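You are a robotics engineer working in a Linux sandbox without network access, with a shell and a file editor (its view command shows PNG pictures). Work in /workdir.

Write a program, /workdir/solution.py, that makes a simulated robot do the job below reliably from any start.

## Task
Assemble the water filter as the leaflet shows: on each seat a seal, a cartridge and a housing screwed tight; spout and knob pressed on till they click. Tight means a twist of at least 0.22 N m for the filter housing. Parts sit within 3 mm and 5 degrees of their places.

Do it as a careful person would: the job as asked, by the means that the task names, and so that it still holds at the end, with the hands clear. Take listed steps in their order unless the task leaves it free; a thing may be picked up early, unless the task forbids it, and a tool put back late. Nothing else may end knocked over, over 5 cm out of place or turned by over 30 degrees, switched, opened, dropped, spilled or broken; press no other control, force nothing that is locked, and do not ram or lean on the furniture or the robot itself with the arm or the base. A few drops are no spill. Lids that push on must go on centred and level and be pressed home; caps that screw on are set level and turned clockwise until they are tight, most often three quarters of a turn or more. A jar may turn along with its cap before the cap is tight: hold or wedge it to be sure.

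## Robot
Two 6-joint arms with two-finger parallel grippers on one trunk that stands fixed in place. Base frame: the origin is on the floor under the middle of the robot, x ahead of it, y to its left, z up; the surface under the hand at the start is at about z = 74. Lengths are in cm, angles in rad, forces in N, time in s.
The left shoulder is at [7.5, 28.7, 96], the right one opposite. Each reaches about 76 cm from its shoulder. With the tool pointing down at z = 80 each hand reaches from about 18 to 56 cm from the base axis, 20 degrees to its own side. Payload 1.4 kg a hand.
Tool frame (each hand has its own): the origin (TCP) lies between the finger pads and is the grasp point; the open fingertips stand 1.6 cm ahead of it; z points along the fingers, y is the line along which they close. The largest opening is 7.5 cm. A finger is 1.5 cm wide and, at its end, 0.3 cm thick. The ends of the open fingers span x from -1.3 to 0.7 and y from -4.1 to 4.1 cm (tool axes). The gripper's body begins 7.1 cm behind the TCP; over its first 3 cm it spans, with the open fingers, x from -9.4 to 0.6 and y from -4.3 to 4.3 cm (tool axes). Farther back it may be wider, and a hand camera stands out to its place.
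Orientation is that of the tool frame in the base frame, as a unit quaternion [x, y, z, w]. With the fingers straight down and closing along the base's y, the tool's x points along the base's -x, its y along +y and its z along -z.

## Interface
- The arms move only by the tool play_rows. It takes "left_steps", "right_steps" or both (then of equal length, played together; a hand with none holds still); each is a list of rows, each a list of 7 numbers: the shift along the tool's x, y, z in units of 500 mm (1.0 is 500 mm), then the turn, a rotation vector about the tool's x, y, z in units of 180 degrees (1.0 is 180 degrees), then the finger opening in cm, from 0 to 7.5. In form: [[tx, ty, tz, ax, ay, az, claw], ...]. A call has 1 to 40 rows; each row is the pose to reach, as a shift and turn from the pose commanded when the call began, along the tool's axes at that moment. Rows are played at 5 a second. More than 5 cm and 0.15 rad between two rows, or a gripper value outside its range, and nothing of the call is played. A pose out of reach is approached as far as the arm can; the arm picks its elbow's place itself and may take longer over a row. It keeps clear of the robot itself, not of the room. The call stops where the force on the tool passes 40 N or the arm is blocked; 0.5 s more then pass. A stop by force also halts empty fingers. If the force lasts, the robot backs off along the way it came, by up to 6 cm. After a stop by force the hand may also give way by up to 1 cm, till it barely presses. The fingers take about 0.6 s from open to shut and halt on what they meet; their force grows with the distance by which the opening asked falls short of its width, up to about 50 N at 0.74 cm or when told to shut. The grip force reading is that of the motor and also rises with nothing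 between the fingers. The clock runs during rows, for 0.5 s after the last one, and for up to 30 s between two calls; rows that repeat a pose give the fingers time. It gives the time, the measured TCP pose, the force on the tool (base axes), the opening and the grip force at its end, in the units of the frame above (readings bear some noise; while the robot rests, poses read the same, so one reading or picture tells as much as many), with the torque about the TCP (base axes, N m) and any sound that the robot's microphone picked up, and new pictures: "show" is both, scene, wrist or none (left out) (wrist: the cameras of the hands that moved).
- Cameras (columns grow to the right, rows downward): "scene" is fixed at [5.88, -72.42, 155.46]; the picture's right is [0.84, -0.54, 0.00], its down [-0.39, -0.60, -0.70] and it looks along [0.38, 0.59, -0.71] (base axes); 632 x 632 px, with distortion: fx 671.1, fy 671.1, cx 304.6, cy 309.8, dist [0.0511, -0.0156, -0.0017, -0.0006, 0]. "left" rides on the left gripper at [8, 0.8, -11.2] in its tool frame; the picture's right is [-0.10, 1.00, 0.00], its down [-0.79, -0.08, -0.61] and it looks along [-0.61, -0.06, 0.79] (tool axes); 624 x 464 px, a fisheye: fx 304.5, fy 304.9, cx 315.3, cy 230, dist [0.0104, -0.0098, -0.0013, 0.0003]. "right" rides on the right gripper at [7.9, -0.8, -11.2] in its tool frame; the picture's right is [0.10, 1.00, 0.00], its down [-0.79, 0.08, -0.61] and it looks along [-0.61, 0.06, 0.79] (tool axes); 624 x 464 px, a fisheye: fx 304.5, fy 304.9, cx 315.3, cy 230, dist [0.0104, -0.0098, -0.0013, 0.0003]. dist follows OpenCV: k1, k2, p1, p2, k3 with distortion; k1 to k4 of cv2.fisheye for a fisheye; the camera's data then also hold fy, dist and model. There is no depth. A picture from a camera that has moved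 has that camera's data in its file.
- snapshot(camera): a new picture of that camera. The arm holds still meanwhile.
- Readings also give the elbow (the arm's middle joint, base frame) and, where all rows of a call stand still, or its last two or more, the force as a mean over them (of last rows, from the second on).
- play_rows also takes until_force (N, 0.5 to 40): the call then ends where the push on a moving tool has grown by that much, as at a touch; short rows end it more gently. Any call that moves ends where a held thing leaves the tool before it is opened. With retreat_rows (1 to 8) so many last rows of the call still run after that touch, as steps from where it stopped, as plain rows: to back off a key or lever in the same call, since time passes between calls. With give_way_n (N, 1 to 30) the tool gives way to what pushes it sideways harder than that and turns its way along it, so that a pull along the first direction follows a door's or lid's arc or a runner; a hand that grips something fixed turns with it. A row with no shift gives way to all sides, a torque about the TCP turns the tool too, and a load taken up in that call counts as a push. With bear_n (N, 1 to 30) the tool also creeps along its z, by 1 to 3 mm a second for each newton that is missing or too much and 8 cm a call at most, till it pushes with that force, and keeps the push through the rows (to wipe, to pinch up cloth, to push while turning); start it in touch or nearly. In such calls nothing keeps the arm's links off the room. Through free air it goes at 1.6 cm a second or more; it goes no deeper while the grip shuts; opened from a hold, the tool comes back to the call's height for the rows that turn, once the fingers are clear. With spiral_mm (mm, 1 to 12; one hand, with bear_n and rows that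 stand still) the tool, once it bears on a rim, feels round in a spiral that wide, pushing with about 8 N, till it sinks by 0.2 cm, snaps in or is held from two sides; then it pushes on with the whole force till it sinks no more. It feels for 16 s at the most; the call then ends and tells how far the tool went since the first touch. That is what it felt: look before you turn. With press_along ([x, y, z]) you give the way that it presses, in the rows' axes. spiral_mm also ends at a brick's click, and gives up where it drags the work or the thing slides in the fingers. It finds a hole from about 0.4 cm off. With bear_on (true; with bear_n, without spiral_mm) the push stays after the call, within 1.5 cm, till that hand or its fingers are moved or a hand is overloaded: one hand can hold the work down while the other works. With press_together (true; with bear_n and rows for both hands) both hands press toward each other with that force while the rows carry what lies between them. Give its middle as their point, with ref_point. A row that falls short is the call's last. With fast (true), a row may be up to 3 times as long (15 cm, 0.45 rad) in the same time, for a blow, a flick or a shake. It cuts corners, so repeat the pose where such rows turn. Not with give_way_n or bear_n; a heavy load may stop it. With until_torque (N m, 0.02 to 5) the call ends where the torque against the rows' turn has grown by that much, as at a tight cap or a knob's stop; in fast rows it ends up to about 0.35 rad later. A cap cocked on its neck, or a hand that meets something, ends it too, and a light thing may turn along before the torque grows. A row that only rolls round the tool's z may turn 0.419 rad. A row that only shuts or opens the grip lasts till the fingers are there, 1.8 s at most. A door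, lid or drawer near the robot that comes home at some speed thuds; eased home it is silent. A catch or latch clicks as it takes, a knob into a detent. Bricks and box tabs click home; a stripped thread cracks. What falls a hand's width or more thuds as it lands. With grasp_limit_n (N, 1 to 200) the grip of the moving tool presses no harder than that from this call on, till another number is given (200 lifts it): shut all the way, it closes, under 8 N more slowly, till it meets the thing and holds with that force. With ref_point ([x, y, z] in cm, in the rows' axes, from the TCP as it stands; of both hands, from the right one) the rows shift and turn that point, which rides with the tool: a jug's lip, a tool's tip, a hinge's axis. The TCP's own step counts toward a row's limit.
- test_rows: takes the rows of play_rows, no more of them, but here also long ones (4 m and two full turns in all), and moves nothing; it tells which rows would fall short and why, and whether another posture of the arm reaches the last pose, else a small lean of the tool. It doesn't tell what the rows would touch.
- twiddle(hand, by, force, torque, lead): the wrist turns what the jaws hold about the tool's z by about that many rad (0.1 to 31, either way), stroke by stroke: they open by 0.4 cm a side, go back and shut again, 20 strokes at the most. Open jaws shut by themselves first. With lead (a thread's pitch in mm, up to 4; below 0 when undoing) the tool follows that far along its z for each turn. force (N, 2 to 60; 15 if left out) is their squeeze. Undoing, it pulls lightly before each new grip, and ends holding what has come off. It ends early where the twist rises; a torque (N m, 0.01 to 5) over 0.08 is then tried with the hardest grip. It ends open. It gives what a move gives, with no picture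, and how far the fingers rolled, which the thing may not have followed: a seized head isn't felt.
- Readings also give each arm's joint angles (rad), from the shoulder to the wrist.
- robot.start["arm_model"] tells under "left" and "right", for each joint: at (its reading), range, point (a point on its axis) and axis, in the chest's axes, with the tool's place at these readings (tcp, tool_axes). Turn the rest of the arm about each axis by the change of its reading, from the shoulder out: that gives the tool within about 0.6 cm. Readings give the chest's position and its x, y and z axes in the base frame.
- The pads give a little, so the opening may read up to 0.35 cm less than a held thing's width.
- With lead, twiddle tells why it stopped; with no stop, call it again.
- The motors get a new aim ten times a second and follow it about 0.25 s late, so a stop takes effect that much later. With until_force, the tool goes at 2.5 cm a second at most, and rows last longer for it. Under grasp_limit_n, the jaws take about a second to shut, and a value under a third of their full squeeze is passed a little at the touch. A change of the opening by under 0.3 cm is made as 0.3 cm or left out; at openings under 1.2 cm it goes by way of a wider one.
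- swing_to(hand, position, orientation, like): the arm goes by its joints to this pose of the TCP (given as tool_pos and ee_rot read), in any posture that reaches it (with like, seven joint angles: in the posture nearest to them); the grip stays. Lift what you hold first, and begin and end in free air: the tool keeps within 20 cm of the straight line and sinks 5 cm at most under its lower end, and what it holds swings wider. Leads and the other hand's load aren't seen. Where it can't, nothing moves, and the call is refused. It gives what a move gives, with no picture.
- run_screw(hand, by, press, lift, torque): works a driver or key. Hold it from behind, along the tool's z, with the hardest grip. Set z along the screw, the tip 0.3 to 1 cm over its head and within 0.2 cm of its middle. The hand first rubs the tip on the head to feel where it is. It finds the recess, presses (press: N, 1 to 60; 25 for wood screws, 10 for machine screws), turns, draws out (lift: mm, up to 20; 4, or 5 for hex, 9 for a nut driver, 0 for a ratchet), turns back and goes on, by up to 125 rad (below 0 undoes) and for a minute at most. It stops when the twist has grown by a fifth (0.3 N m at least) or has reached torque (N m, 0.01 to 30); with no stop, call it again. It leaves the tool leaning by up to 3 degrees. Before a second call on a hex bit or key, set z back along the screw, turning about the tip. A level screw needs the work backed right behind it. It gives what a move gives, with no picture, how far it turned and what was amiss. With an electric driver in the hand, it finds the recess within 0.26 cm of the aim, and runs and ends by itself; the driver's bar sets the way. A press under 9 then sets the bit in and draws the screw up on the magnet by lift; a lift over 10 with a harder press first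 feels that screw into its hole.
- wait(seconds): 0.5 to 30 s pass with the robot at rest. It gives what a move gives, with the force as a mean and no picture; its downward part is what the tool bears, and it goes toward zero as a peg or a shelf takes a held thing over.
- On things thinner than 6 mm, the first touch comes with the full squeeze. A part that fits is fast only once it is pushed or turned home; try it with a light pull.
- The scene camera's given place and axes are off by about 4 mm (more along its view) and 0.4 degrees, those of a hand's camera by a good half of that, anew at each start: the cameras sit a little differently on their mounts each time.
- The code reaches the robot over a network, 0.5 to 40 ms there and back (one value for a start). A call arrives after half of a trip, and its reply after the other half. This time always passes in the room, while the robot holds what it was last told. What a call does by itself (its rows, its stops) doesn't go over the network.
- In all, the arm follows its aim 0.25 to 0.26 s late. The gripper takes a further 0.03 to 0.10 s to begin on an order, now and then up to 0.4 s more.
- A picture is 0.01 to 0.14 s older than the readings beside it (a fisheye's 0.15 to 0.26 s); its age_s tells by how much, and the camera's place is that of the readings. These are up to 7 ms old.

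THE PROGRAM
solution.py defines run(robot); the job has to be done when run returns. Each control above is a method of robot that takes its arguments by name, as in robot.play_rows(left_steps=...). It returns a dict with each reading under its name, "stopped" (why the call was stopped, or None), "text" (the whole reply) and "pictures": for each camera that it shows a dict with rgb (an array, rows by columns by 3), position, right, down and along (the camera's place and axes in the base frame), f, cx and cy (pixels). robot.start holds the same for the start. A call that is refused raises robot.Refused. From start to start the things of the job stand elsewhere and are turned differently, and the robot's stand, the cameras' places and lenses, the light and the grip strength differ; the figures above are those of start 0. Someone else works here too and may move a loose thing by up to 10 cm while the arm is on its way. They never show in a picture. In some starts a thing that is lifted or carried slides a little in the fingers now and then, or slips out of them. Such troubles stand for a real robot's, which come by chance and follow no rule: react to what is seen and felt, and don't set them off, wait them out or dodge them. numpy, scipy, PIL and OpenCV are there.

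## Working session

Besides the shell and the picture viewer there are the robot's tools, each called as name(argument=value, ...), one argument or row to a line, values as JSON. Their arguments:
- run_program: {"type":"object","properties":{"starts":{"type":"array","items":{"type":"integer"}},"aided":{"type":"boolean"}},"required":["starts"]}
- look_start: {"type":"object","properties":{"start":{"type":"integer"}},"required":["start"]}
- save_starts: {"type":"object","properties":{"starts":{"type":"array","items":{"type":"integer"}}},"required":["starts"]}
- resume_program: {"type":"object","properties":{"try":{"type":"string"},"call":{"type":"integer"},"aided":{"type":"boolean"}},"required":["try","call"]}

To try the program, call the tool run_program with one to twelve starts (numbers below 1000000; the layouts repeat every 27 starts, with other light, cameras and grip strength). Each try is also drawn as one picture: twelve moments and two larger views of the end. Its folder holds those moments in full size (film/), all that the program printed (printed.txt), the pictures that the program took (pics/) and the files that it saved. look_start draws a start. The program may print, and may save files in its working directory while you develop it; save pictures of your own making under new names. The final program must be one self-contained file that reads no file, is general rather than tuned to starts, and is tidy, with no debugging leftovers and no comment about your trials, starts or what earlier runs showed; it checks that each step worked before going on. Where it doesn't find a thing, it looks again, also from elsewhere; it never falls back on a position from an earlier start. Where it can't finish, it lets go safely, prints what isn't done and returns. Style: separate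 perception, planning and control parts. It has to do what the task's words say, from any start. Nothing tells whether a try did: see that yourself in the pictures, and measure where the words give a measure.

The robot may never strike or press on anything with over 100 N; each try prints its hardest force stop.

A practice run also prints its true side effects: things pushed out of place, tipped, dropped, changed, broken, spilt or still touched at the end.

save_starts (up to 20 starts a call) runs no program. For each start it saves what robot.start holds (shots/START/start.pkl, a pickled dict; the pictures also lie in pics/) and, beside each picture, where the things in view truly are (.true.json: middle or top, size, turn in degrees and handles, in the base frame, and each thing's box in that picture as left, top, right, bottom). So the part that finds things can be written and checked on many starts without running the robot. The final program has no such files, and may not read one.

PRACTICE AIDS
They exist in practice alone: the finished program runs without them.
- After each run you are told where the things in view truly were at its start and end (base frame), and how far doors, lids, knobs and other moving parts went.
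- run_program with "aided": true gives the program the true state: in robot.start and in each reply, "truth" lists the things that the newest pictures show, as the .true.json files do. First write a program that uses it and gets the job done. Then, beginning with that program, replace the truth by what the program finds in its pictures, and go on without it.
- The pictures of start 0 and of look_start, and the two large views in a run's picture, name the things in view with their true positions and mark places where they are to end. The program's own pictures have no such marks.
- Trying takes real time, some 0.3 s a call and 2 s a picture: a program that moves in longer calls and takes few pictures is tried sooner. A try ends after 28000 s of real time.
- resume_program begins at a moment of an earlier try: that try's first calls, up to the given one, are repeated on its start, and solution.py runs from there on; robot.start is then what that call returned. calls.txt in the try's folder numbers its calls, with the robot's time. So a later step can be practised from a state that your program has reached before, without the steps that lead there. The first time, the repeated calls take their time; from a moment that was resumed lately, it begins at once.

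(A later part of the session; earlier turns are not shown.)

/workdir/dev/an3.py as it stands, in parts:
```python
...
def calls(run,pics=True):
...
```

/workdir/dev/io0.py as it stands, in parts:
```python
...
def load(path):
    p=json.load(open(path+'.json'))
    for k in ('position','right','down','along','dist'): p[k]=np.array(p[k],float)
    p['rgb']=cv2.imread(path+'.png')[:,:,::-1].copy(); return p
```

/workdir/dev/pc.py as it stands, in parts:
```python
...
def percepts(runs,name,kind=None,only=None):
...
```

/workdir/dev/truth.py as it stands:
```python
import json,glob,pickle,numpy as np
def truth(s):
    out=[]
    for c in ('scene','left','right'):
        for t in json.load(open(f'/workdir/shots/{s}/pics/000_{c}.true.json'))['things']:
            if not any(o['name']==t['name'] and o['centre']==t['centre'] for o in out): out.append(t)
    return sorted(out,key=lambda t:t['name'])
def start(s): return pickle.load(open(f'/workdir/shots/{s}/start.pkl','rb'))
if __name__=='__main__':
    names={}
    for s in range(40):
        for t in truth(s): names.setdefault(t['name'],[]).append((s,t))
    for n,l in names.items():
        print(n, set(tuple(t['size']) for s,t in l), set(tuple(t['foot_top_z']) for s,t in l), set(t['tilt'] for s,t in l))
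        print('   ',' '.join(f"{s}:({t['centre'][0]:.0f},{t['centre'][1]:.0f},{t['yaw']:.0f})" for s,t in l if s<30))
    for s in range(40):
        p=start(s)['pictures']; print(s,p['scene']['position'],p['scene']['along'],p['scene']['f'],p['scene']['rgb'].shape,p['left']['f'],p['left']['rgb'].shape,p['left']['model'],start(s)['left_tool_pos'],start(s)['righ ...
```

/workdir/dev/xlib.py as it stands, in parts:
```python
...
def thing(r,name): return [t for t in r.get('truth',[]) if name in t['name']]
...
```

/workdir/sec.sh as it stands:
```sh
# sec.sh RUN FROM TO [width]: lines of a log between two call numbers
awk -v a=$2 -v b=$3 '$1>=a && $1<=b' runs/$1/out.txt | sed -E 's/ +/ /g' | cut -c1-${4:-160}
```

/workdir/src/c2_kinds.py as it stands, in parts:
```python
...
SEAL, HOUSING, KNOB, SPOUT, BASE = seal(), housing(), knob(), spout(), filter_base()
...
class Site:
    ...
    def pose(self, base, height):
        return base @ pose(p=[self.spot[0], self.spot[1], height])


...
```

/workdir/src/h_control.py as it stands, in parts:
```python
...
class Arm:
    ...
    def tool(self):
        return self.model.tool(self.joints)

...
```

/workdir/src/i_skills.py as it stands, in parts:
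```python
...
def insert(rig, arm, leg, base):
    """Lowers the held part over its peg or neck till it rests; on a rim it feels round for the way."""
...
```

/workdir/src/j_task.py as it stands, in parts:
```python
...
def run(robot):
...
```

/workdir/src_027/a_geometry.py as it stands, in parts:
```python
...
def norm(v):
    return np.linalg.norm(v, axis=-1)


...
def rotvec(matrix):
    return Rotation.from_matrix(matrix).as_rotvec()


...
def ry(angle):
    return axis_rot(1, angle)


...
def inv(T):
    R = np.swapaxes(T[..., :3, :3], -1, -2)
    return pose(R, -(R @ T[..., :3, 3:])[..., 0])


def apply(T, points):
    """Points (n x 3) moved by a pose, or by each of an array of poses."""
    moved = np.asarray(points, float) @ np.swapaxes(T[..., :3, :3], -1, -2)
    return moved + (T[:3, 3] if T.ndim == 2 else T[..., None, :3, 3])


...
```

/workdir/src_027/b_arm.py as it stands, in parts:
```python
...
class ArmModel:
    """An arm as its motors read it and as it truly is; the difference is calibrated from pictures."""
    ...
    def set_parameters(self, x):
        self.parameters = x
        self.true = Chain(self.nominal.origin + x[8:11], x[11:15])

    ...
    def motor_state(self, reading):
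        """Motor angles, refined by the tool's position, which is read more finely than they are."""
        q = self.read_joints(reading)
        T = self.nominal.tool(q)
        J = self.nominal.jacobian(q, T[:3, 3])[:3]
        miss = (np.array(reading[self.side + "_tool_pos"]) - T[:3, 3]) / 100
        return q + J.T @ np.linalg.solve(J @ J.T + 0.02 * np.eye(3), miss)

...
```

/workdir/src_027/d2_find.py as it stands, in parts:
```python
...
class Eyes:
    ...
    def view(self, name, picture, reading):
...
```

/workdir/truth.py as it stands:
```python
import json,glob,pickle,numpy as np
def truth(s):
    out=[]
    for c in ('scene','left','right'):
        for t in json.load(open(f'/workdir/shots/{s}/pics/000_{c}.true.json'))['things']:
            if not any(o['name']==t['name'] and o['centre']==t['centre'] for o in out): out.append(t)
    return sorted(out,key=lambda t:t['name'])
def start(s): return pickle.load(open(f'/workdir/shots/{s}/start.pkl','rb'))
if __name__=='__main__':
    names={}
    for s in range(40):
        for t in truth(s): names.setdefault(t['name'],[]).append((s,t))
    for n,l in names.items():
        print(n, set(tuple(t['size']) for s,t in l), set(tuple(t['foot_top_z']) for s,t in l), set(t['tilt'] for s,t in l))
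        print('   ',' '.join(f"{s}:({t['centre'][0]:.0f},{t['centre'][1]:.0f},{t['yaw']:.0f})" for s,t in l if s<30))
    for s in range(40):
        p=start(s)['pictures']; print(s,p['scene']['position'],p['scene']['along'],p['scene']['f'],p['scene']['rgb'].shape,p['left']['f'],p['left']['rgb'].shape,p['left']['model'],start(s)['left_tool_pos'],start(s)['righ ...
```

View /workdir/v/a.png

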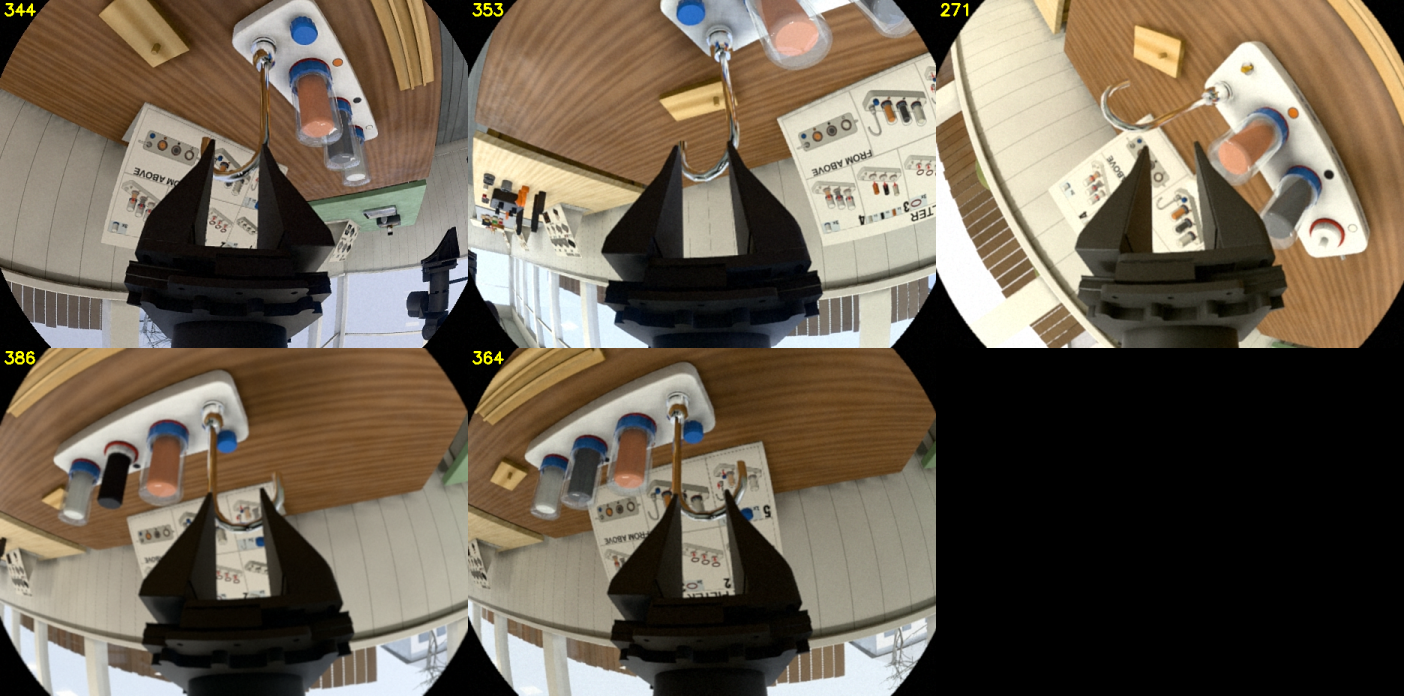

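```bash
cd /workdir && cat dev/an3.py | head -40; cat > dev/t16.py <<'E'
exec(open('/workdir/dev/pc.py').read())
last=None
for d in percepts(sys.argv[1],'fit_held','spout'):
    g0=d.args[1]
    if d.t is None: continue
    new = last is None or last[0]!=d.run or d.n-last[1]>7 and norm(g0-last[2]).max()>1e-6
    if new: G=g0; print('\n',d.run[9:],'pinch z %.1f'%apply(inv(G),Z)[2],'y %.2f'%apply(inv(G),1.6*Z)[1],end=': ')
    last=d.run,d.n,d.result
    T=d.view.tool@G
    e=(np.array(d.t['centre'])-apply(T,SPOUT.centre))@d.view.tool[:3,:3]
    print('%d:%.0f/%d[%.1f %.1f]'%(d.n,np.degrees(np.arccos(T[2,2])),d.t['tilt'],e[0],e[2]),end=' ')
E
python3 dev/t16.py '030*'; python3 - <<'E'
import pickle
f=open('/workdir/runs/030_start32/percepts.pkl','rb')
while 1:
    d=pickle.load(f)
    if d['n']==439: print([t for t in d['truth'] if 'swivel' in t['name']]); break
E
```

```text
import sys,pickle,os,json,time,glob,numpy as np
sys.path.insert(0,'/workdir/dev')
from truth import start,truth
np.set_printoptions(precision=2,suppress=True,linewidth=200)
for f in sorted(glob.glob('/workdir/src/*.py')): exec(compile(open(f).read(),f,'exec'))
_s=open('/workdir/dev/an2.py').read();exec(_s[_s.index('def draw('):])
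def calls(run,pics=True):
    d='/workdir/runs/'+run;f=open(d+'/calls.pkl','rb');L=[]
    while 1:
        try: L.append(pickle.load(f))
        except Exception: break
    class P(dict):
        def __missing__(s,k):
            if k!='rgb': raise KeyError(k)
            return np.ascontiguousarray(cv2.imread(s['file'])[:,:,::-1])
    for n,(name,kw,r) in enumerate(L): r['pictures']={c:P(p,file=d+'/c%03d_%s.png'%(n,c)) for c,p in r['pictures'].items()}
    return L
TN={'seal':'sealing','housing':'housing','spout':'swivel','knob':'knob','seal rest':'rest','spout holder':'holder','filter base':'filter base'}
def truth_of(T,th):
    n=TN.get(th.kind.name,th.kind.name.split()[0]);l=[t for t in T if n in t['name']]
    return min(l,key=lambda t:norm(np.array(t['centre'])-th.centre)) if l else None
def overlay(v,things,scale=1):
    I=cv2.resize(v.rgb[:,:,::-1],None,fx=scale,fy=scale).copy();m=cv2.resize(v.free,None,fx=scale,fy=scale)==0;I[m]=I[m]//2+[40,0,0]
    for t in things:
        P=ol(t.kind.outline,t.pose,v).points
        for x,y in v.project(P)[v.shows(P)]: cv2.circle(I,(int((x+.5)*scale),int((y+.5)*scale)),1 if scale>1.4 else 0,(0,255,0),-1)
    return I

 27 pinch z 4.8 y -0.63: 358:96/94[0.5 -0.1] 359:80/79[1.0 -0.2] 360:80/79[0.9 -0.2] 361:4/6[0.4 -0.4] 362:4/6[0.4 -0.4] 363:4/5[0.4 -0.4] 364:4/5[0.4 -0.3] 
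 28 pinch z 5.2 y -0.03: 18:95/94[0.6 -0.5] 20:79/77[0.1 0.1] 21:93/91[0.1 0.1] 
 28 pinch z 4.8 y -0.63: 352:96/94[0.1 0.4] 353:90/89[-0.1 0.2] 354:93/92[-0.0 0.2] 
 28 pinch z 6.1 y -0.49: 362:93/93[0.5 0.2] 363:33/34[0.1 0.2] 364:1/1[0.1 0.1] 365:11/11[0.0 0.0] 
 29 pinch z 10.0 y 0.11: 292:98/96[0.5 -1.3] 
 30 pinch z 5.0 y -0.49: 593:96/94[0.3 0.2] 594:71/69[-0.2 0.5] 595:0/2[0.1 0.7] 596:0/3[0.1 0.7] 607:71/70[-0.2 0.5] 608:0/1[0.0 0.7] 609:0/1[0.1 0.7] 610:1/1[0.1 0.7] 611:0/1[0.1 0.7] 
 32 pinch z 4.8 y -0.63: 426:95/93[0.0 0.0] 427:90/88[-0.1 0.1] 428:93/91[-0.1 0.1] 
 32 pinch z 6.1 y -0.49: 436:91/94[0.8 0.5] 437:32/35[0.3 0.3] 438:0/3[0.4 0.2] 439:0/3[0.4 0.2] 450:32/37[0.4 0.3] 451:1/9[0.4 0.3] 452:0/8[0.4 0.3] 463:61/71[0.4 0.4] 464:93/103[0.5 0.4] 
 32 pinch z 6.1 y -0.49: 473:94/94[0.5 0.3] 
 32 pinch z 5.0 y 0.49: 481:92/90[-0.0 0.5] 482:66/64[0.4 0.8] 483:0/2[0.0 0.7] 484:1/2[-0.0 0.6] 485:0/3[0.0 0.6] 486:0/2[-0.0 0.6] 
 34 pinch z 5.8 y -0.29: 235:93/91[1.1 -1.6] 236:111/109[1.7 -1.1] 237:94/92[1.3 -1.4] 
 34 pinch z 6.1 y -0.49: 245:91/94[0.8 0.1] 246:33/35[0.8 -0.6] 247:1/3[0.2 -0.8] 248:1/2[0.2 -0.9] 
 35 pinch z 12.0 y -0.35: 354:93/94[0.3 -1.4] 355:89/95[-1.0 -1.5] 356:94/99[-1.0 -1.5] 
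 35 pinch z 5.0 y -0.49: 364:92/94[-0.7 -0.5] 365:40/41[0.6 0.2] 366:0/2[0.2 0.1] 367:0/2[0.2 0.1] 368:1/2[0.3 0.0] 369:0/2[0.2 0.0] 
 37 pinch z 9.5 y 0.07: 373:89/86[0.5 -0.0] 
 41 pinch z 6.1 y -0.49: 344:95/93[0.9 0.3] 345:32/31[0.8 -0.1] 346:1/1[0.6 -0.3] 347:0/1[0.6 -0.3] 
 43 pinch z 5.1 y -0.40: 317:88/86[0.7 0.2] 318:82/80[1.2 0.4] 319:93/92[0.8 0.2] 
 43 pinch z 6.1 y -0.49: 327:93/94[0.1 -0.2] 328:32/33[1.0 -0.2] 329:1/1[0.6 -0.5] 330:0/1[0.6 -0.6] 
 50 pinch z 5.9 y 0.11: 342:93/95[0.5 -0.9] 343:105/107[1.3 -1.1] 344:94/96[1.4 -1.2] 
 50 pinch z 5.0 y -0.49: 354:89/94[-0.4 -0.2] 355:32/37[-0.4 0.2] 356:1/5[-0.2 0.3] 357:1/5[-0.1 0.4] 
 53 pinch z 14.2 y 0.05: 289:98/99[-2.4 0.4] [{'name': 'swivel spout', 'centre': [61.1, -11.1, 88.2], 'size': [7.9, 2.9, 16.0], 'yaw': 79.0, 'tilt': 3, 'foot_top_z': [80.1, 96.3]}]
```

```bash
cd /workdir && cat dev/st.py; sed -n 1,137p src/b_arm.py | grep -nE "def |class " ; cat > dev/t17.py <<'E'
exec(open('/workdir/dev/pc.py').read())
def model_of(run,side):
    d='/workdir/runs/'+run; s=pickle.load(open(sorted(glob.glob(d+'/s*.pkl'))[0],'rb'));st=pickle.load(open(d+'/calls.pkl','rb'))[2]
    m=ArmModel(st,side);m.set_parameters(s['arms'][side]['parameters']);m.mount=s['arms'][side]['mount'];return m
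for run in sorted(glob.glob('/workdir/runs/'+sys.argv[1])):
    run=os.path.basename(run);C=calls(run)
    F=[(d.n,d.result) for d in percepts(run,'follow',sys.argv[2]) if d.result is not None]
    for d in percepts(run,'fit_held',sys.argv[2]):
        if 'grasp_limit_n' not in C[d.n-1][1]: continue
        P=[p for n,p in F if n==d.n-3]
        if not P or not d.t: continue
        m=model_of(run,d.view.side);tool=m.tool(m.motor_state(C[d.n-1][2]));G=d.args[1];K=d.thing.kind
        D=inv(tool)@P[0]@inv(G)
        def err(G):
            T=d.view.tool@G;e=(np.array(d.t['centre'])-apply(T,K.centre))@d.view.tool[:3,:3]
            return '%.0f/%d[%.1f %.1f]'%(np.degrees(np.arccos(T[2,2])),d.t['tilt'],e[0],e[2])
        D2=pose(ry(rotvec(D[:3,:3])[1]),D[:3,3]*[1,0,1])
        print(run[9:],d.n,'D',D[:3,3],np.degrees(rotvec(D[:3,:3])).round(1),'old',err(G),'new',err(D2@G),'fit',err(d.result),'lean %d'%np.degrees(np.arccos(-tool[2,2])))
E
python3 dev/t17.py '030*' spout;python3 dev/t17.py '030*' knob
```

```text
# loads a saved state: w, models = state(run, call)
exec(open('/workdir/dev/an3.py').read())
KINDS={k.name:k for k in (*INVENTORY,BASE)}
def state(run,n):
    d=pickle.load(open('/workdir/runs/%s/s%03d.pkl'%(run,n),'rb'));st=pickle.load(open('/workdir/runs/%s/calls.pkl'%run,'rb'))[2]
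    w=World();w.things=[Thing(KINDS[k],p,s) for k,p,s in d['things']];w.base=w.things[0];w.walls=[Solid(**x) for x in d['walls']];w.table=d['table'];models={}
    for k,a in d['arms'].items():
        m=models[k]=ArmModel(st,k);m.set_parameters(a['parameters'])
    return w,models,[Site(*r) for r in SITES]
15:class Chain:
18:    def __init__(self, origin, stretch=np.zeros(4)):
22:    def frames(self, q):
33:    def tool(self, q):
36:    def joints(self, T):
53:    def jacobian(self, q, point):
61:class ArmModel:
69:    def __init__(self, start, side):
81:    def set_parameters(self, x):
85:    def error(self, q):
93:    def read_joints(self, reading):
96:    def read_pose(self, reading):
100:    def motor_state(self, reading):
108:    def frames(self, q):
111:    def tool(self, q):
114:    def solve(self, T):
121:    def camera(self, q):
125:    def misses(self, base):
135:def camera_pose(picture):
27 358 D [0.05 0.03 0.19] [-0.2  0.2  0.1] old 96/94[0.5 -0.1] new 96/94[0.4 -0.3] fit 96/94[0.3 -0.2] lean 21
28 18 D [-0.06  0.04  0.02] [-0.1 -0.1  0.3] old 95/94[0.6 -0.5] new 95/94[0.7 -0.5] fit 95/94[0.7 -0.4] lean 52
28 352 D [ 0.09 -0.01  0.2 ] [ 0.   0.2 -0. ] old 96/94[0.1 0.4] new 95/94[0.0 0.2] fit 96/94[0.0 0.5] lean 20
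28 362 D [-0.05  0.01  0.25] [-0.2 -0.4 -0. ] old 93/93[0.5 0.2] new 92/93[0.5 -0.1] fit 93/93[0.5 0.2] lean 31
29 292 D [ 0.17 -0.15  0.1 ] [ 0.1  0.3 -0.1] old 98/96[0.5 -1.3] new 98/96[0.4 -1.4] fit 87/96[0.5 -1.0] lean 39
30 593 D [0.   0.1  0.09] [-0.2  0.  -0.2] old 96/94[0.3 0.2] new 96/94[0.3 0.1] fit 96/94[0.3 0.1] lean 34
32 426 D [ 0.09 -0.03  0.09] [ 0.1  0.  -0. ] old 95/93[0.0 0.0] new 95/93[-0.1 -0.0] fit 95/93[0.0 0.1] lean 21
32 436 D [-0.02 -0.2   0.44] [-0.   0.  -0.3] old 91/94[0.8 0.5] new 91/94[0.8 0.0] fit 91/94[0.6 0.5] lean 29
32 473 D [-0.08 -0.    0.22] [ 0.3  0.3 -0. ] old 94/94[0.5 0.3] new 95/94[0.6 0.1] fit 94/94[0.4 0.4] lean 32
32 481 D [ 0.01 -0.05  0.35] [ 0.2  0.1 -0.1] old 92/90[-0.0 0.5] new 92/90[-0.0 0.2] fit 92/90[0.1 0.9] lean 30
34 235 D [ 0.14  0.12 -0.12] [-0.2  0.4  0.4] old 93/91[1.1 -1.6] new 93/91[1.0 -1.5] fit 93/91[1.1 -1.5] lean 50
34 245 D [ 0.01 -0.    0.01] [-0.1  0.1 -0.2] old 91/94[0.8 0.1] new 91/94[0.8 0.1] fit 91/94[0.9 0.2] lean 29
35 354 D [-0.01  0.1   0.18] [-0.6 -0.  -0.2] old 93/94[0.3 -1.4] new 93/94[0.3 -1.6] fit 93/94[0.3 -1.4] lean 18
35 364 D [-0.03 -0.08  0.04] [ 0.  -0.2 -0.3] old 92/94[-0.7 -0.5] new 92/94[-0.7 -0.5] fit 92/94[-0.7 -0.4] lean 30
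37 373 D [0.07 0.05 0.06] [-0.2  0.4  0.4] old 89/86[0.5 -0.0] new 89/86[0.4 -0.1] fit 89/86[0.6 -0.2] lean 56
41 344 D [ 0.11 -0.04  0.13] [ 0.  -0.1  0.1] old 95/93[0.9 0.3] new 95/93[0.8 0.1] fit 95/93[0.8 0.1] lean 33
43 317 D [0.1  0.05 0.07] [ 0.2 -0.1 -0.1] old 88/86[0.7 0.2] new 88/86[0.6 0.1] fit 88/86[0.7 -0.1] lean 36
43 327 D [-0.1   0.23  0.26] [-0.5 -0.3 -0. ] old 93/94[0.1 -0.2] new 93/94[0.2 -0.4] fit 93/94[0.1 -0.3] lean 32
50 342 D [-0.11 -0.07  0.15] [ 0.2 -0.   0. ] old 93/95[0.5 -0.9] new 93/95[0.6 -1.0] fit 93/95[0.6 -1.0] lean 42
50 354 D [0.05 0.2  0.21] [-0.8 -0.2 -0.4] old 89/94[-0.4 -0.2] new 89/94[-0.5 -0.4] fit 89/94[-0.5 -0.2] lean 27
53 289 D [0.31 0.35 0.16] [-1.   0.2 -0.1] old 98/99[-2.4 0.4] new 98/99[-2.7 0.3] fit 110/99[-1.0 1.9] lean 26
27 323 D [-0.06  0.02  0.05] [-0.2 -0.4  0. ] old 0/0[0.7 -0.1] new 0/0[0.8 -0.1] fit 0/0[0.8 0.0] lean 29
28 328 D [-0.01 -0.08  0.03] [0.  0.  0.1] old 0/0[-0.3 0.6] new 0/0[-0.3 0.6] fit 17/0[-0.9 1.6] lean 52
29 272 D [-0.04  0.25  0.03] [-0.2 -0.  -0.2] old 0/0[-0.6 0.2] new 0/0[-0.6 0.2] fit 0/0[-0.5 0.0] lean 37
30 372 D [-0.01 -0.03 -0.08] [ 0.  -0.1 -0.2] old 0/0[-0.3 0.2] new 0/0[-0.3 0.3] fit 0/0[-0.3 0.3] lean 44
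32 402 D [ 0.1  -0.02  0.03] [0.  0.1 0. ] old 0/0[0.1 -0.3] new 0/0[0.0 -0.3] fit 3/0[0.0 -0.4] lean 52
35 316 D [0.   0.02 0.04] [ 0.1  0.  -0.1] old 0/0[-0.5 0.2] new 0/0[-0.5 0.2] fit 0/0[-0.5 0.2] lean 37
37 346 D [-0.08  0.08  0.07] [-0.2 -0.2 -0. ] old 0/0[-0.5 0.4] new 0/0[-0.4 0.3] fit 0/0[-0.5 0.4] lean 37
41 321 D [0.01 0.03 0.07] [-0.1  0.2 -0. ] old 0/0[-0.9 0.8] new 0/0[-1.0 0.7] fit 0/0[-1.0 0.8] lean 38
43 296 D [ 0.01 -0.02  0.04] [-0.   0.  -0.2] old 0/0[0.5 -0.3] new 0/0[0.5 -0.3] fit 0/0[0.4 -0.3] lean 37
50 316 D [0.02 0.02 0.02] [ 0.1  0.  -0.1] old 0/0[-0.3 0.4] new 0/0[-0.4 0.4] fit 0/0[-0.4 0.4] lean 38
53 265 D [ 0.01 -0.03  0.05] [-0.3 -0.1 -0. ] old 0/0[-1.0 0.1] new 0/0[-1.0 0.0] fit 0/0[-0.9 0.0] lean 10
```

```bash
cd /workdir && cat src/d2*; python3 - <<'E'
import sys;sys.path.insert(0,'/workdir/dev');sys.path.insert(0,'/workdir')
from truth import truth
for s in range(27):
    T=truth(s); T=T if isinstance(T,list) else list(T.values())
    sp=[t for t in T if 'swivel' in t['name']];h=[t for t in T if 'holder' in t['name']]
    print(s,[(t['centre'],t['yaw'],t['tilt'],t['foot_top_z']) for t in sp],[(t['centre'],t['yaw']) for t in h])
E
```

```text
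# ======================================================================================
# Perception: finding and following the things
# ======================================================================================

WOOD_RGB = np.array([140.0, 100, 68])
HANDS = {"left": 1, "right": -1}


class Chart:
    """The table from above: for each colour and height, the share of the views that show it there."""

    def __init__(self, views, centre=(55, 0), half=(45, 70), cell=0.5):
        self.views, self.cell = views, cell
        x, y = [c + np.arange(-h, h + cell / 2, cell) for c, h in zip(centre, half)]
        self.points = np.stack(np.meshgrid(x, y, [TABLE], indexing="ij"), -1)[:, :, 0]
        self.labels = [view.colours() for view in views]
        self.allowed = np.ones(self.points.shape[:2], bool)
        self.pixels = {}

    def share(self, colour, height):
        level = round(2 * height) / 2
        if level not in self.pixels:
            self.pixels[level] = [np.int16(np.clip(view.project(self.points + level * Z).round(), -1, 9999))
                                  for view in self.views]
        labels = np.array([cv2.remap(image, pixels, None, cv2.INTER_NEAREST)
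                           for image, pixels in zip(self.labels, self.pixels[level])])
        return np.float32((labels & colour > 0).sum(0) / ((labels > 0).sum(0) + min(0.1 * len(labels), 0.5)))

    def explain(self, thing):
        """Takes a known thing out of the views, so that it is neither found again nor in the way."""
        if thing.kind in (SEAL_REST, HOLDER):
            return
        hulls = [solid.surface(0.3) for solid in thing.solids]
        for view, labels in zip(self.views, self.labels):
            labels[view.silhouette(hulls) & ((labels & RED == 0) | (thing.kind is SEAL))] = 0

    def disc(self, diameter):
        return cv2.getStructuringElement(cv2.MORPH_ELLIPSE, (int(diameter / self.cell) | 1,) * 2)

    def off_table(self):
        """The wide areas that are not table: floor, walls and the leaflet."""
        foreign = cv2.medianBlur(np.uint8(self.share(FOREIGN, 0) > 0.55), 5)
        return cv2.morphologyEx(foreign, cv2.MORPH_OPEN, np.ones((25, 25), np.uint8)) > 0

    def matcher(self, colour, solids):
        """For any turn, a map of how well a coloured piece's section fits there and stands out from its surround."""
        height = np.mean([solid.frame[2, 3] for solid in solids])
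        radius = max(norm(solid.surface(0)[:, :2]).max() for solid in solids)
        belt = max(1.2, max(solid.half[:2].min() for solid in solids) * 0.7)
        size = int((radius + belt + 1) / self.cell)
        steps = np.arange(-size, size + 1) * self.cell
        grid = np.stack(np.meshgrid(steps, steps, height + np.array([-0.4, 0, 0.4]), indexing="ij"), -1)
        distance = np.min([solid.distance(grid) for solid in solids], (0, 3))
        inside, around = [np.float32(m / m.sum()) for m in (distance < 0.12, (distance > 0.85) & (distance < 0.85 + belt))]
        share = self.share(colour, height)
        spill = share + 0.3 * (self.share(SEEN, height) == 0).astype(np.float32)
        share, spill = [cv2.GaussianBlur(m, (0, 0), (belt - 0.9) / 2 / self.cell) for m in (share, spill)]
        return lambda yaw: cv2.filter2D(share, -1, spun(inside, yaw)) - cv2.filter2D(spill, -1, spun(around, yaw))

    def candidates(self, kind, count):
        """The poses at rest that agree best with a kind's colours, and their scores."""
        found = []
        for rest, floor in itertools.product(kind.rests, kind.floors):
            bonus = 0.12 * (kind is KNOB and rest[2, 2] > 0.9)
            rest = shifted(rest, floor * Z - apply(rest, kind.centre) * [1, 1, 0])
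            matchers = [self.matcher(colour, [solid.moved(rest) for solid in solids]) for colour, solids in kind.paints]
            for yaw in [0] if kind.round and rest[2, 2] > 0.9 else np.arange(0, 360, 10):
                score = self.allowed * np.mean([matcher(yaw) for matcher in matchers], 0)
                for _ in range(2):
                    _, best, _, peak = cv2.minMaxLoc(score)
                    found.append((best + bonus * (best > 0.1), pose(rz(yaw * DEG), self.points[peak[::-1]]) @ rest))
                    cv2.circle(score, peak, int(3 / self.cell), 0, -1)
        chosen = []
        for score, T in sorted(found, key=lambda f: -f[0]):
            if len(chosen) < count and score > 0.12 and not any(alike(kind, T, other) for _, other in chosen):
                chosen.append((score, T))
        return [(score, T) for score, T in chosen if score > chosen[0][0] - 0.25]


def spun(pattern, degrees):
    middle = (len(pattern) - 1) / 2
    return cv2.warpAffine(pattern, cv2.getRotationMatrix2D((middle, middle), float(degrees), 1), pattern.shape)


def alike(kind, A, B):
    shift = apply(A, kind.centre) - apply(B, kind.centre)
    angle = angle_between(A[:3, 2], B[:3, 2]) if kind.round else gap(A, B)[1]
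    return norm(shift[:2]) < (6 if kind is BASE else 2) and abs(shift[2]) < 0.7 and angle < 25 * DEG


def fit_resting(view, kind, guess, blockers, slack=1.0, search=0.0):
    """The pose of a thing that lies near a guess, after a coarse search as far as asked."""
    frame = pose(p=apply(guess, kind.centre))
    pixel = norm(frame[:3, 3] - view.eye) / view.f
    if search:
        swing = 0 if kind.round and abs(guess[2, 2]) > 0.9 else 0.14
        step = max(4 * pixel, search / 7)
        poses = variations(guess, frame, (0, 0, swing, search, search, 0), (1, 1, 0.07, step, step, 1))
        guess = best_of(view, kind.outline, guess, poses, step / pixel)[0]
        frame = pose(p=apply(guess, kind.centre))
    tilt = (0.08 if kind is SPOUT else 0.015) * slack
    widths = (9, 6, 4, 3, 2) if pixel < 0.09 else (6, 4, 3, 2)
    return fit_pose(view, kind.outline, guess, (tilt, tilt, 0.15, 0.8, 0.8, 0.3 * slack), widths, frame, blockers)


def share_in_view(view, thing, blockers):
    points = thing.kind.outline(apply(inv(thing.pose), view.eye)).moved(thing.pose).points
    return (view.shows(points) & ~hidden(points, view.eye, blockers)).mean()


def rests_under_seals(world):
    """Likely poses of the seal rest, with scores: the seals lie along it, one of them on its middle."""
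    places = [seal.pose[:3, 3] for seal in world.all(LOOSE, kind=SEAL)]
    return [(0.4, pose(rz(heading(b - a)), [a[0], a[1], TABLE])) for a, b in itertools.permutations(places, 2)]


def find(world, chart, kind):
    """The best supported thing of a kind that the views show besides the known things, if any."""
    best, least = None, 0.8
    guesses = chart.candidates(kind, 8 if kind is SPOUT else 4)
    for score, guess in guesses + (rests_under_seals(world) if kind is SEAL_REST else []):
        thing = Thing(kind, guess)
        blockers = world.blockers(thing)
        sharpness = [share_in_view(view, thing, blockers) ** 2 * view.f / norm(thing.centre - view.eye)
                     for view in chart.views]
        fits = [fit_resting(chart.views[i], kind, guess, blockers) for i in np.argsort(sharpness)[::-1][:3]]
        fits = [fit for fit in fits if fit.in_view > 0.3]
        if fits:
            centres = np.array([apply(fit.pose, kind.centre) for fit in fits])
            scatter = norm(centres - np.median(centres, 0))
            merit = score + np.mean([fit.support for fit in fits]) - 0.15 * scatter.mean()
            fit = fits[np.argmax([fit.support for fit in fits] - 0.2 * scatter)]
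            twin = any(alike(kind, fit.pose, other.pose) for other in world.all(LOOSE, FITTED, kind=kind))
            if merit > least and fit.support > kind.sure and not twin:
                best, least = Thing(kind, fit.pose), merit
    return best


def chart_of(world, views):
    chart = Chart(views)
    for thing in world.all(LOOSE, FITTED):
        chart.explain(thing)
    chart.allowed = ~chart.off_table()
    return chart


def complete(world, chart):
    """Adds the things that the world lacks, as far as the chart shows them; tells whether there were any."""
    added = False
    for kind in INVENTORY:
        while world.lacks(kind) and (thing := find(world, chart, kind)):
            world.add(thing)
            chart.explain(thing)
            added = True
    return added


def map_table(world, chart):
    """Notes where the leaflet stands and how far the table reaches."""
    beyond = chart.points[~chart.allowed]
    beyond = beyond[(beyond[:, 0] > world.base.pose[0, 3]) & (abs(beyond[:, 1]) < 45)]
    if len(beyond):
        foot = beyond[beyond[:, 0] < beyond[:, 0].min() + 7]
        leaflet = box((0, 12), (foot[:, 1].min() - 1, foot[:, 1].max() + 1), (0, 32))
        world.walls = FURNITURE + [leaflet.moved(pose(ry(15 * DEG), [foot[:, 0].min(), 0, TABLE]))]
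    foreign = cv2.morphologyEx(np.uint8(chart.share(FOREIGN, 0) > 0.55), cv2.MORPH_OPEN, chart.disc(3))
    world.table = chart.points[::4, ::4][cv2.dilate(foreign, chart.disc(13))[::4, ::4] == 0]


def levelled(base):
    return pose(rz(heading(base[:3, 0])), [base[0, 3], base[1, 3], BASE_LEVEL])


def fit_base(view, guess, blockers, tilt, shift, width):
    """The filter base near a guess. Its near side shows two edges, so either may lead the way."""
    frame, spread, fits = pose(p=guess[:3, 3]), [tilt] * 3 + [shift] * 3, []
    for outline, reach in itertools.product((base_body_outline, deck_outline), (width, width / 2)):
        rough = fit_pose(view, outline, guess, spread, (reach, 0.7 * reach, 5), frame, blockers).pose
        fits.append(fit_pose(view, base_outline, guess, spread, (6, 4, 3, 2), frame,
                             [*blockers, *Thing(BASE, rough).solids[1:]], rough))
        if fits[-1].support > 0.9:
            break
    return max(fits, key=lambda fit: fit.support)


def find_base(view, near, radius, blockers=()):
    """The filter base within some distance of a place, in a view whose camera may be several degrees off."""
    chart = Chart([view], near[:2], (radius + 22, radius + 22), 1.0)
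    chart.allowed = norm(chart.points[..., :2] - near[:2]) < radius
    best = None
    for _, guess in chart.candidates(BASE, 4):
        fit = fit_base(view, guess, blockers, 0.06, 2.0, 18)
        if fit.in_view > 0.4 and fit.support > (best.support if best else 0.75):
            best = fit
        if best and best.support > 0.9:
            break
    return best


def first_sight(models, views, scene):
    """Finds the filter base and notes each arm's sightings of it; gives its place and the doubt in it, or None."""
    chart = Chart(views + [scene], cell=1.0)
    chart.allowed = abs(chart.points[..., 1]) < 45
    for _, guess in chart.candidates(BASE, 6):
        fits = {view: fit for view in views if (fit := find_base(view, guess[:3, 3], 10))}
        if len(fits) > 1:
            break
    else:
        return None
    base = levelled(max(fits.values(), key=lambda fit: fit.support * fit.in_view).pose)
    for view, fit in fits.items():
        if gap(fit.pose, base)[1] < 0.4:
            note_sighting(models[view.side], view, fit)
    base = calibrate(list(models.values()), base, 10)
    for view in views:
        view.camera = models[view.side].camera(view.joints)
        if view not in fits:
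            note_sighting(models[view.side], view, fit_base(view, base, (), 0.03, 1.5, 14))
    fit = fit_base(scene, base, (), 0.02, 1.5, 16)
    if fit.support > 0.55 and fit.in_view > 0.5:
        ray = fit.pose[:3, 3] - scene.eye
        return levelled(shifted(fit.pose, ray / ray[2] * (BASE_LEVEL - fit.pose[2, 3]))), 0.6
    return base, 5


def note_sighting(model, view, fit):
    if fit.support > 0.8 and fit.in_view > 0.4:
        noise = np.linalg.inv(fit.information) + np.diag([0.003] * 3 + [0.12] * 3) ** 2
        model.sightings.append((view.joints, inv(view.camera) @ fit.pose, np.linalg.cholesky(np.linalg.inv(noise)).T))


def aim_scene(scene, base, blockers=()):
    """Shifts the scene camera to where it sees the filter base at its known place."""
    fit = fit_base(scene, base, blockers, 0.005, 0.8, 12)
    if fit.support > 0.55 and fit.in_view > 0.3:
        scene.camera = shifted(scene.camera, base[:3, 3] - fit.pose[:3, 3])


def calibrate(models, anchor, doubt):
    """Fits the errors of the arms to their sightings of the filter base; gives its place near the anchor."""
    def placed(x):
        return shifted(anchor @ pose(rz(x[2] * DEG)), [x[0], x[1], 0])

    def residual(x):
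        misses = [x[:3] / doubt]
        for model, parameters in zip(models, x[3:].reshape(len(models), -1)):
            model.set_parameters(parameters)
            misses += [(parameters - model.PRIOR) / model.SPREAD, model.misses(placed(x)).ravel()]
        return np.concatenate(misses)

    x = np.concatenate([np.zeros(3)] + [model.parameters for model in models])
    while True:
        x = gauss_newton(residual, x, 3)
        residual(x)
        sizes = [norm(model.misses(placed(x))) for model in models]
        worst = np.argmax([size.max(initial=0) for size in sizes])
        if sizes[worst].max(initial=0) < 8:
            return placed(x)
        del models[worst].sightings[np.argmax(sizes[worst])]


class Eyes:
    """Turns the robot's pictures into views, with each camera's colours and mount set right."""

    def __init__(self, start, models):
        self.models, self.gains = models, {}
        for side, model in models.items():
            view = View(start["pictures"][side], model.mount)
            fit = fit_pose(view, partial(finger_outline, HANDS[side]), pose(), [0.005] * 3 + [0.25] * 3,
                           (14, 8, 5, 3, 2), view.camera)
            if fit.support > 0.6:
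                model.mount = inv(fit.pose) @ model.mount

    def view(self, name, picture, reading):
        joints = {side: model.motor_state(reading) for side, model in self.models.items()}
        arms = [solid for side in SIDES if side != name for solid in arm_solids(self.models[side], joints[side])]
        if name in SIDES:
            model = self.models[name]
            tool = model.tool(joints[name])
            hulls = [apply(tool, hull) for hull in gripper_hulls(HANDS[name], reading[name + "_opening"])]
            view = View(picture, model.camera(joints[name]), gripper=hulls, arms=arms)
            view.side, view.joints, view.tool = name, joints[name], tool
        else:
            view = View(picture, camera_pose(picture), arms=arms)
        if name not in self.gains:
            self.gains[name] = wood_gain(view)
        view.gain = self.gains[name]
        return view


def wood_gain(view):
    """The factors for red, green and blue that give the table its usual colour."""
    points = box_corners(np.arange(30, 70), np.arange(-45, 45), [TABLE])
    rgb = view.sample(view.rgb, view.project(points))[view.shows(points)] + 1.0
    wood = rgb[(abs(np.log(rgb[:, 0] / rgb[:, 1]) - 0.38) < 0.27) & (abs(np.log(rgb[:, 1] / rgb[:, 2]) - 0.5) < 0.42)]
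    return np.float32(WOOD_RGB / np.median(wood, 0) if len(wood) > 50 else np.ones(3))
0 [([39.9, -38.3, 75.0], 71.0, 94, [72.9, 77.0])] [([56.5, -34.0, 75.5], -90.0)]
1 [([69.2, -17.2, 75.0], 9.0, 94, [72.9, 77.0])] [([61.5, -34.0, 75.5], -90.0)]
2 [([62.0, -10.0, 75.5], 69.0, 94, [72.4, 78.6])] [([51.5, -34.0, 75.5], -90.0)]
3 [([49.2, -17.1, 75.0], 2.0, 94, [72.9, 77.0])] [([61.5, -29.0, 75.5], -90.0)]
4 [([61.7, -39.0, 75.8], -119.0, 87, [73.8, 77.7])] [([58.7, -35.4, 75.5], -73.0)]
5 [([50.5, -43.4, 75.0], -112.0, 94, [72.9, 77.0])] [([66.5, -29.0, 75.5], -90.0)]
6 [([59.9, -24.6, 75.0], -52.0, 94, [72.9, 77.0])] [([55.5, -37.4, 75.5], -91.0)]
7 [([62.9, -17.9, 75.8], 152.0, 86, [73.7, 78.0])] []
8 [([43.6, -21.9, 75.9], 167.0, 94, [72.5, 79.2])] [([66.5, -34.0, 75.5], -90.0)]
9 [([49.2, -38.6, 75.8], 166.0, 90, [74.4, 77.3])] [([51.0, -36.7, 75.5], -72.0)]
10 [([72.9, -21.2, 75.2], -22.0, 87, [72.3, 78.1])] [([67.2, -20.2, 75.5], -91.0)]
11 [([66.5, -31.6, 75.2], -66.0, 87, [72.4, 77.9])] [([58.9, -26.5, 75.5], -108.0)]
12 [([53.3, -19.4, 75.7], -47.0, 99, [72.8, 78.5])] [([56.7, -11.0, 75.5], -89.0)]
13 [([68.2, -24.7, 75.1], -29.0, 88, [72.5, 77.8])] [([61.6, -23.3, 75.5], -107.0)]
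14 [([37.1, -40.5, 75.0], 178.0, 94, [72.9, 77.0])] [([51.5, -29.0, 75.5], -90.0)]
15 [([57.6, -28.1, 75.7], 111.0, 88, [74.0, 77.5])] [([63.4, -23.7, 75.5], -114.0)]
16 [([59.8, -24.4, 75.2], -132.0, 87, [72.3, 78.2])] [([59.6, -17.9, 75.5], -105.0)]
17 [([52.3, -34.8, 75.6], -36.0, 98, [72.7, 78.5])] [([52.5, -28.7, 75.5], -73.0)]
18 [([33.1, -27.1, 74.4], 32.0, 90, [73.0, 75.9])] []
19 [([54.6, -1.2, 75.0], -28.0, 94, [72.9, 77.0])] [([51.5, -19.0, 75.5], -90.0)]
20 [([48.1, -43.9, 75.0], 32.0, 94, [72.9, 77.0])] [([55.1, -38.4, 75.5], -103.0)]
21 [([36.2, -41.3, 75.0], -3.0, 94, [72.9, 77.0])] [([56.5, -34.0, 75.5], -90.0)]
22 [([65.4, -23.2, 75.7], 127.0, 99, [72.8, 78.5])] [([58.2, -31.7, 75.5], -95.0)]
23 [([46.3, -48.3, 75.0], 43.0, 94, [72.9, 77.0])] [([55.7, -34.0, 75.5], -82.0)]
24 [([50.5, -31.9, 76.2], 32.0, 95, [72.2, 80.2])] [([59.1, -33.9, 75.5], -94.0)]
25 [([61.4, -28.6, 75.6], 133.0, 94, [72.4, 78.8])] [([59.7, -20.7, 75.5], -65.0)]
26 [([52.3, -25.0, 75.4], -170.0, 94, [72.5, 78.4])] [([48.6, -26.4, 75.5], -97.0)]
```

```bash
cd /workdir && f(){ sh sec.sh $1 $2 $3 400 | grep -vE "plan_stroke|plan_leg none|plan_rescue" | sed -E 's/ [0-9.]+\/[0-9.]+ ([0-9.]+\/[0-9.]+ )+held/ held/' | cut -c1-150 | uniq; echo; }; f 030_start27 323 351; f 030_start29 270 284; f 030_start30 370 398
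```

```text
323 fit_held [-0.04 -0. -0.07] 0.0 1.00/0.62 w2.69 
323 plan_leg right 0.0 [30.49 13.29 79.29] lean30 o4.6 -> site lean29 
324 fit_held [-0.07 0.03 0.06] 0.0 0.81/0.62 0.75/0.62 0.78/0.62 w2.69 
324 sight_base [-0.29 0.34 -0.02] 0.4 held at [16.88 -7.48 12.28] tilt [-0. -0.] | T [16.92 -7.56 12.35] tilt 1 yaw 152 
324 put_on t963
325 fit_held [-0.06 0. 0.09] 0.0 0.88/0.62 w2.69 
325 fit_held [-0.02 -0. 0.04] 0.0 0.84/0.62 w2.69 
325 sight_base [-0.1 0.09 0.] 0.1 0.97/0.52 held at [13.47 -2.82 6.4] tilt [-0. -0.] | T [13.56 -2.93 6.55] tilt 1 yaw 163 
326 fit_held [0.17 -0.05 -0.43] 12.8 0.82/0.54 0.89/0.54 0.86/0.54 w2.69 
326 sight_base [0.03 -0.08 0.04] 0.0 0.99/0.50 held at [13.59 -3.11 5.3] tilt [9. -9.] | T [13.56 -3.15 5.15] tilt 1 yaw 163 
328 slide 24 lag [0.59 -0.08 0.63] F [0.6 -0.6 2.] 
330 slide 24 lag [0.79 -0.12 0.68] F [2. -0.3 1.8] 
332 slide 24 lag [0.9 -0.18 0.65] F [-5.6 -1.6 1.5] 
334 slide 24 lag [0.74 -0.14 0.63] F [-2.6 -0.9 0.9] 
335 MISHAP the knob does not go on
336 plan_leg right 0.7 [57.48 -18.58 80.63] lean30 o4.6 -> site lean17 
337 fit_held [-0.38 0.05 0.75] 10.1 0.91/0.62 0.94/0.62 0.84/0.62 w2.69 
337 sight_base [-0.26 0.23 -0.02] 0.3 held at [13.89 -5.57 13.03] tilt [-1. 12.] | T [13.98 -5.84 13.45] tilt 14 yaw 122 
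337 plan_leg right 0.0 [55.76 -19.75 88.38] lean15 o4.6 -> site lean27 
338 fit_held [0.1 0. -0.14] 0.0 0.81/0.62 w2.69 
338 sight_base [-0.32 0.37 -0.05] 0.3 held at [16.64 -7.09 11.95] tilt [1. -2.] | T [16.83 -7.51 12.15] tilt 1 yaw 152 
338 put_on t1019
339 fit_held [0.02 -0.02 -0.02] 0.0 0.97/0.62 w2.69 
339 fit_held [0. -0.01 -0.01] 0.0 0.97/0.60 w2.69 
339 sight_base [-0.04 0.05 0.06] 0.2 0.97/0.53 held at [13.55 -2.91 6.47] tilt [-0. -0.] | T [13.78 -3.15 6.65] tilt 2 yaw 163 
340 fit_held [-0.06 0.01 0.19] 0.0 0.69/0.62 0.64/0.54 0.78/0.62 w2.69 
340 sight_base [0.01 -0.02 -0.03] 0.1 0.97/0.51 held at [13.38 -3.03 4.99] tilt [0. 0.] | T [13.69 -3.33 5.35] tilt 2 yaw 163 
341 fit_held [0.21 -0.03 -0.54] 10.5 0.86/0.56 0.86/0.56 0.86/0.56 w2.69 
341 sight_base [-0.03 0.04 0.02] 0.1 0.99/0.51 held at [13.81 -3.19 5.88] tilt [7. -7.] | T [13.91 -3.33 5.85] tilt 2 yaw 163 
342 fit_held [-0.44 0.06 0.94] 3.2 0.78/0.62 0.72/0.62 0.81/0.62 w2.69 
342 sight_base [0.03 -0.11 -0.03] 0.1 0.98/0.51 held at [12.85 -2.46 4.77] tilt [-2. 2.] | T [13.33 -2.93 5.55] tilt 12 yaw 163 
343 let_go lag [0.25 0.66 0.05]
345 -- press_home t1036
346 sight_base [-0.33 0.37 -0.] 0.4 0.98/0.73 0.99/0.55 
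346 fit_seated [0.03 0.05 3.74] tilt [0. 0.] yaw 74 0.63/1.00 0.56/1.00 0.63/1.00 | T [13.47 -3.11 3.85] tilt 0 yaw 163 
346 begin_stroke t1039
347 sight_base [-0.03 0.03 0.02] 0.1 0.97/0.53 
349 shut w2.69 of 2.68 
350 !! snap 
350 press 22 N clicks 1 
350 let_go lag [-0. -0.02 -0.1]

271 shut w2.71 of 2.68 
272 fit_held [-0.1 -0.02 0.16] 0.0 0.94/0.62 w2.71 
272 plan_leg right 0.0 [61.67 2.08 78.91] lean38 o4.6 -> site lean38 
273 fit_held [-0.09 -0.02 0.06] 0.0 1.00/0.62 w2.71 
273 sight_base [0.03 -0. 0.17] 0.5 held at [15.01 -8.19 11.54] tilt [-2. 7.] | T [15. -8.3 11.65] tilt 8 yaw 52 
273 put_on t876
274 fit_held [0.01 -0.03 -0.02] 0.0 0.97/0.62 w2.71 
274 fit_held [0.01 -0.01 -0.03] 0.0 0.97/0.63 w2.71 
274 sight_base [-0.06 0.05 -0.04] 0.1 0.97/0.52 held at [13.66 -3.26 6.21] tilt [-0. 0.] | T [13.6 -3.5 6.25] tilt 1 yaw 50 
275 fit_held [0.03 0. -0.03] 0.0 0.91/0.62 w2.71 
275 sight_base [-0.08 0.1 -0.03] 0.2 0.95/0.50 held at [13.68 -3.09 5.42] tilt [-0. -0.] | T [13.6 -3.2 5.45] tilt 0 yaw 50 
277 slide 24 lag [0.94 0.12 0.58] F [1.5 1.1 1.6] 
278 let_go lag [0.81 0.3 0.67]
280 -- press_home t896
281 sight_base [-0.16 0.1 -0.1] 0.2 1.00/0.33 1.00/0.25 
281 fit_seated NONE 0.13/1.00 0.12/1.00 0.15/1.00 | T [13. -1.2 3.75] tilt 42 yaw 47 
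282 sight_base [0.03 0.02 0.11] 0.5 0.93/0.67 0.94/0.50 
282 fit_seated NONE 0.19/1.00 0.12/1.00 0.12/1.00 | T [13. -1.2 3.75] tilt 42 yaw 47 
283 sight_base [-0.03 0.16 -0.14] 0.7 0.94/0.72 0.90/0.54 
283 fit_seated NONE 0.06/1.00 0.10/1.00 0.10/1.00 | T [13. -1.2 3.75] tilt 42 yaw 47 
283 search knob
284 sight_base [0.09 0.12 -0.01] 0.4 0.85/0.58 0.98/0.69 0.85/0.58 

371 shut w2.69 of 2.68 
372 fit_held [-0.02 0.05 -0.07] 0.0 1.00/0.65 w2.69 
372 plan_leg left 0.0 [58.7 26.98 78.8] lean44 o4.6 -> site lean44 
373 fit_held [-0.25 -0.02 0.78] 9.2 0.78/0.71 0.70/0.71 0.73/0.71 w2.69 
373 sight_base [-0.16 -0.13 -0.06] 0.6 held at [16.88 1.18 11.65] tilt [-14. -19.] | T [16.98 1.22 11.95] tilt 15 yaw -176 
373 plan_leg left 0.1 [61.95 15.82 86.9] lean31 o4.6 -> site lean54 
374 fit_held [0.01 -0.01 -0.04] 0.0 0.73/0.71 0.79/0.63 0.81/0.69 w2.69 
374 sight_base [-0.21 -0.25 -0.13] 0.5 held at [17.15 0.83 11.92] tilt [-33. 11.] | T [16.9 1.33 12.15] tilt 31 yaw 147 
374 put_on t1088
375 fit_held [-0.25 0.01 0.4] 0.0 0.70/0.83 0.71/0.81 0.67/0.75 w2.69 
375 fit_held [-0.13 0.01 0.24] 0.0 0.70/0.83 0.71/0.81 0.73/0.79 w2.69 
375 sight_base [0.06 -0.03 0.15] 0.3 0.91/0.50 held at [13.11 -3.49 6.4] tilt [-1. -0.] | T [14.27 -2.78 6.65] tilt 9 yaw 160 
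376 fit_held [-0.03 -0.01 0.05] 0.0 0.59/0.79 0.66/0.79 0.66/0.79 w2.69 
376 sight_base [0.1 0.12 -0.] 0.1 0.76/0.49 held at [13.17 -2.93 5.15] tilt [0. 0.] | T [14.43 -2.3 5.35] tilt 9 yaw 160 
377 fit_held [-0.04 -0.02 0.05] 0.0 0.66/0.79 0.63/0.79 0.59/0.79 w2.69 
377 sight_base [-0.05 -0.11 0.03] 0.1 0.73/0.49 held at [13.58 -3.01 5.19] tilt [-0. -0.] | T [14.93 -2.36 5.45] tilt 9 yaw 160 
379 slide 24 lag [0.42 -0.07 0.6] F [2.2 1. 0.2] 
381 slide 24 lag [-0.12 0.3 -0.24] F [10. 0.4 -1.9] 
382 let_go lag [-0.04 0.13 0.02]
384 -- press_home t1121
385 sight_base [-0.18 -0.15 -0.08] 0.7 0.52/0.41 1.00/0.55 1.00/0.41 
385 fit_seated NONE 0.04/1.00 0.08/1.00 0.23/0.60 | T [15.35 -2.21 3.45] tilt 15 yaw 160 
386 sight_base [-0.15 0.15 -0.15] 0.3 0.85/0.18 0.83/0.30 0.85/0.18 
386 fit_seated NONE 0.02/1.00 0.29/0.60 0.26/0.60 | T [15.35 -2.21 3.45] tilt 15 yaw 160 
387 sight_base [-0.12 -0.37 0.12] 0.7 1.00/0.74 1.00/0.55 
387 fit_seated NONE 0.27/1.00 0.25/1.00 0.25/1.00 | T [15.35 -2.21 3.45] tilt 15 yaw 160 
387 search knob
388 sight_base [-0.16 -0.32 0.17] 0.7 1.00/0.79 0.96/0.61 
```

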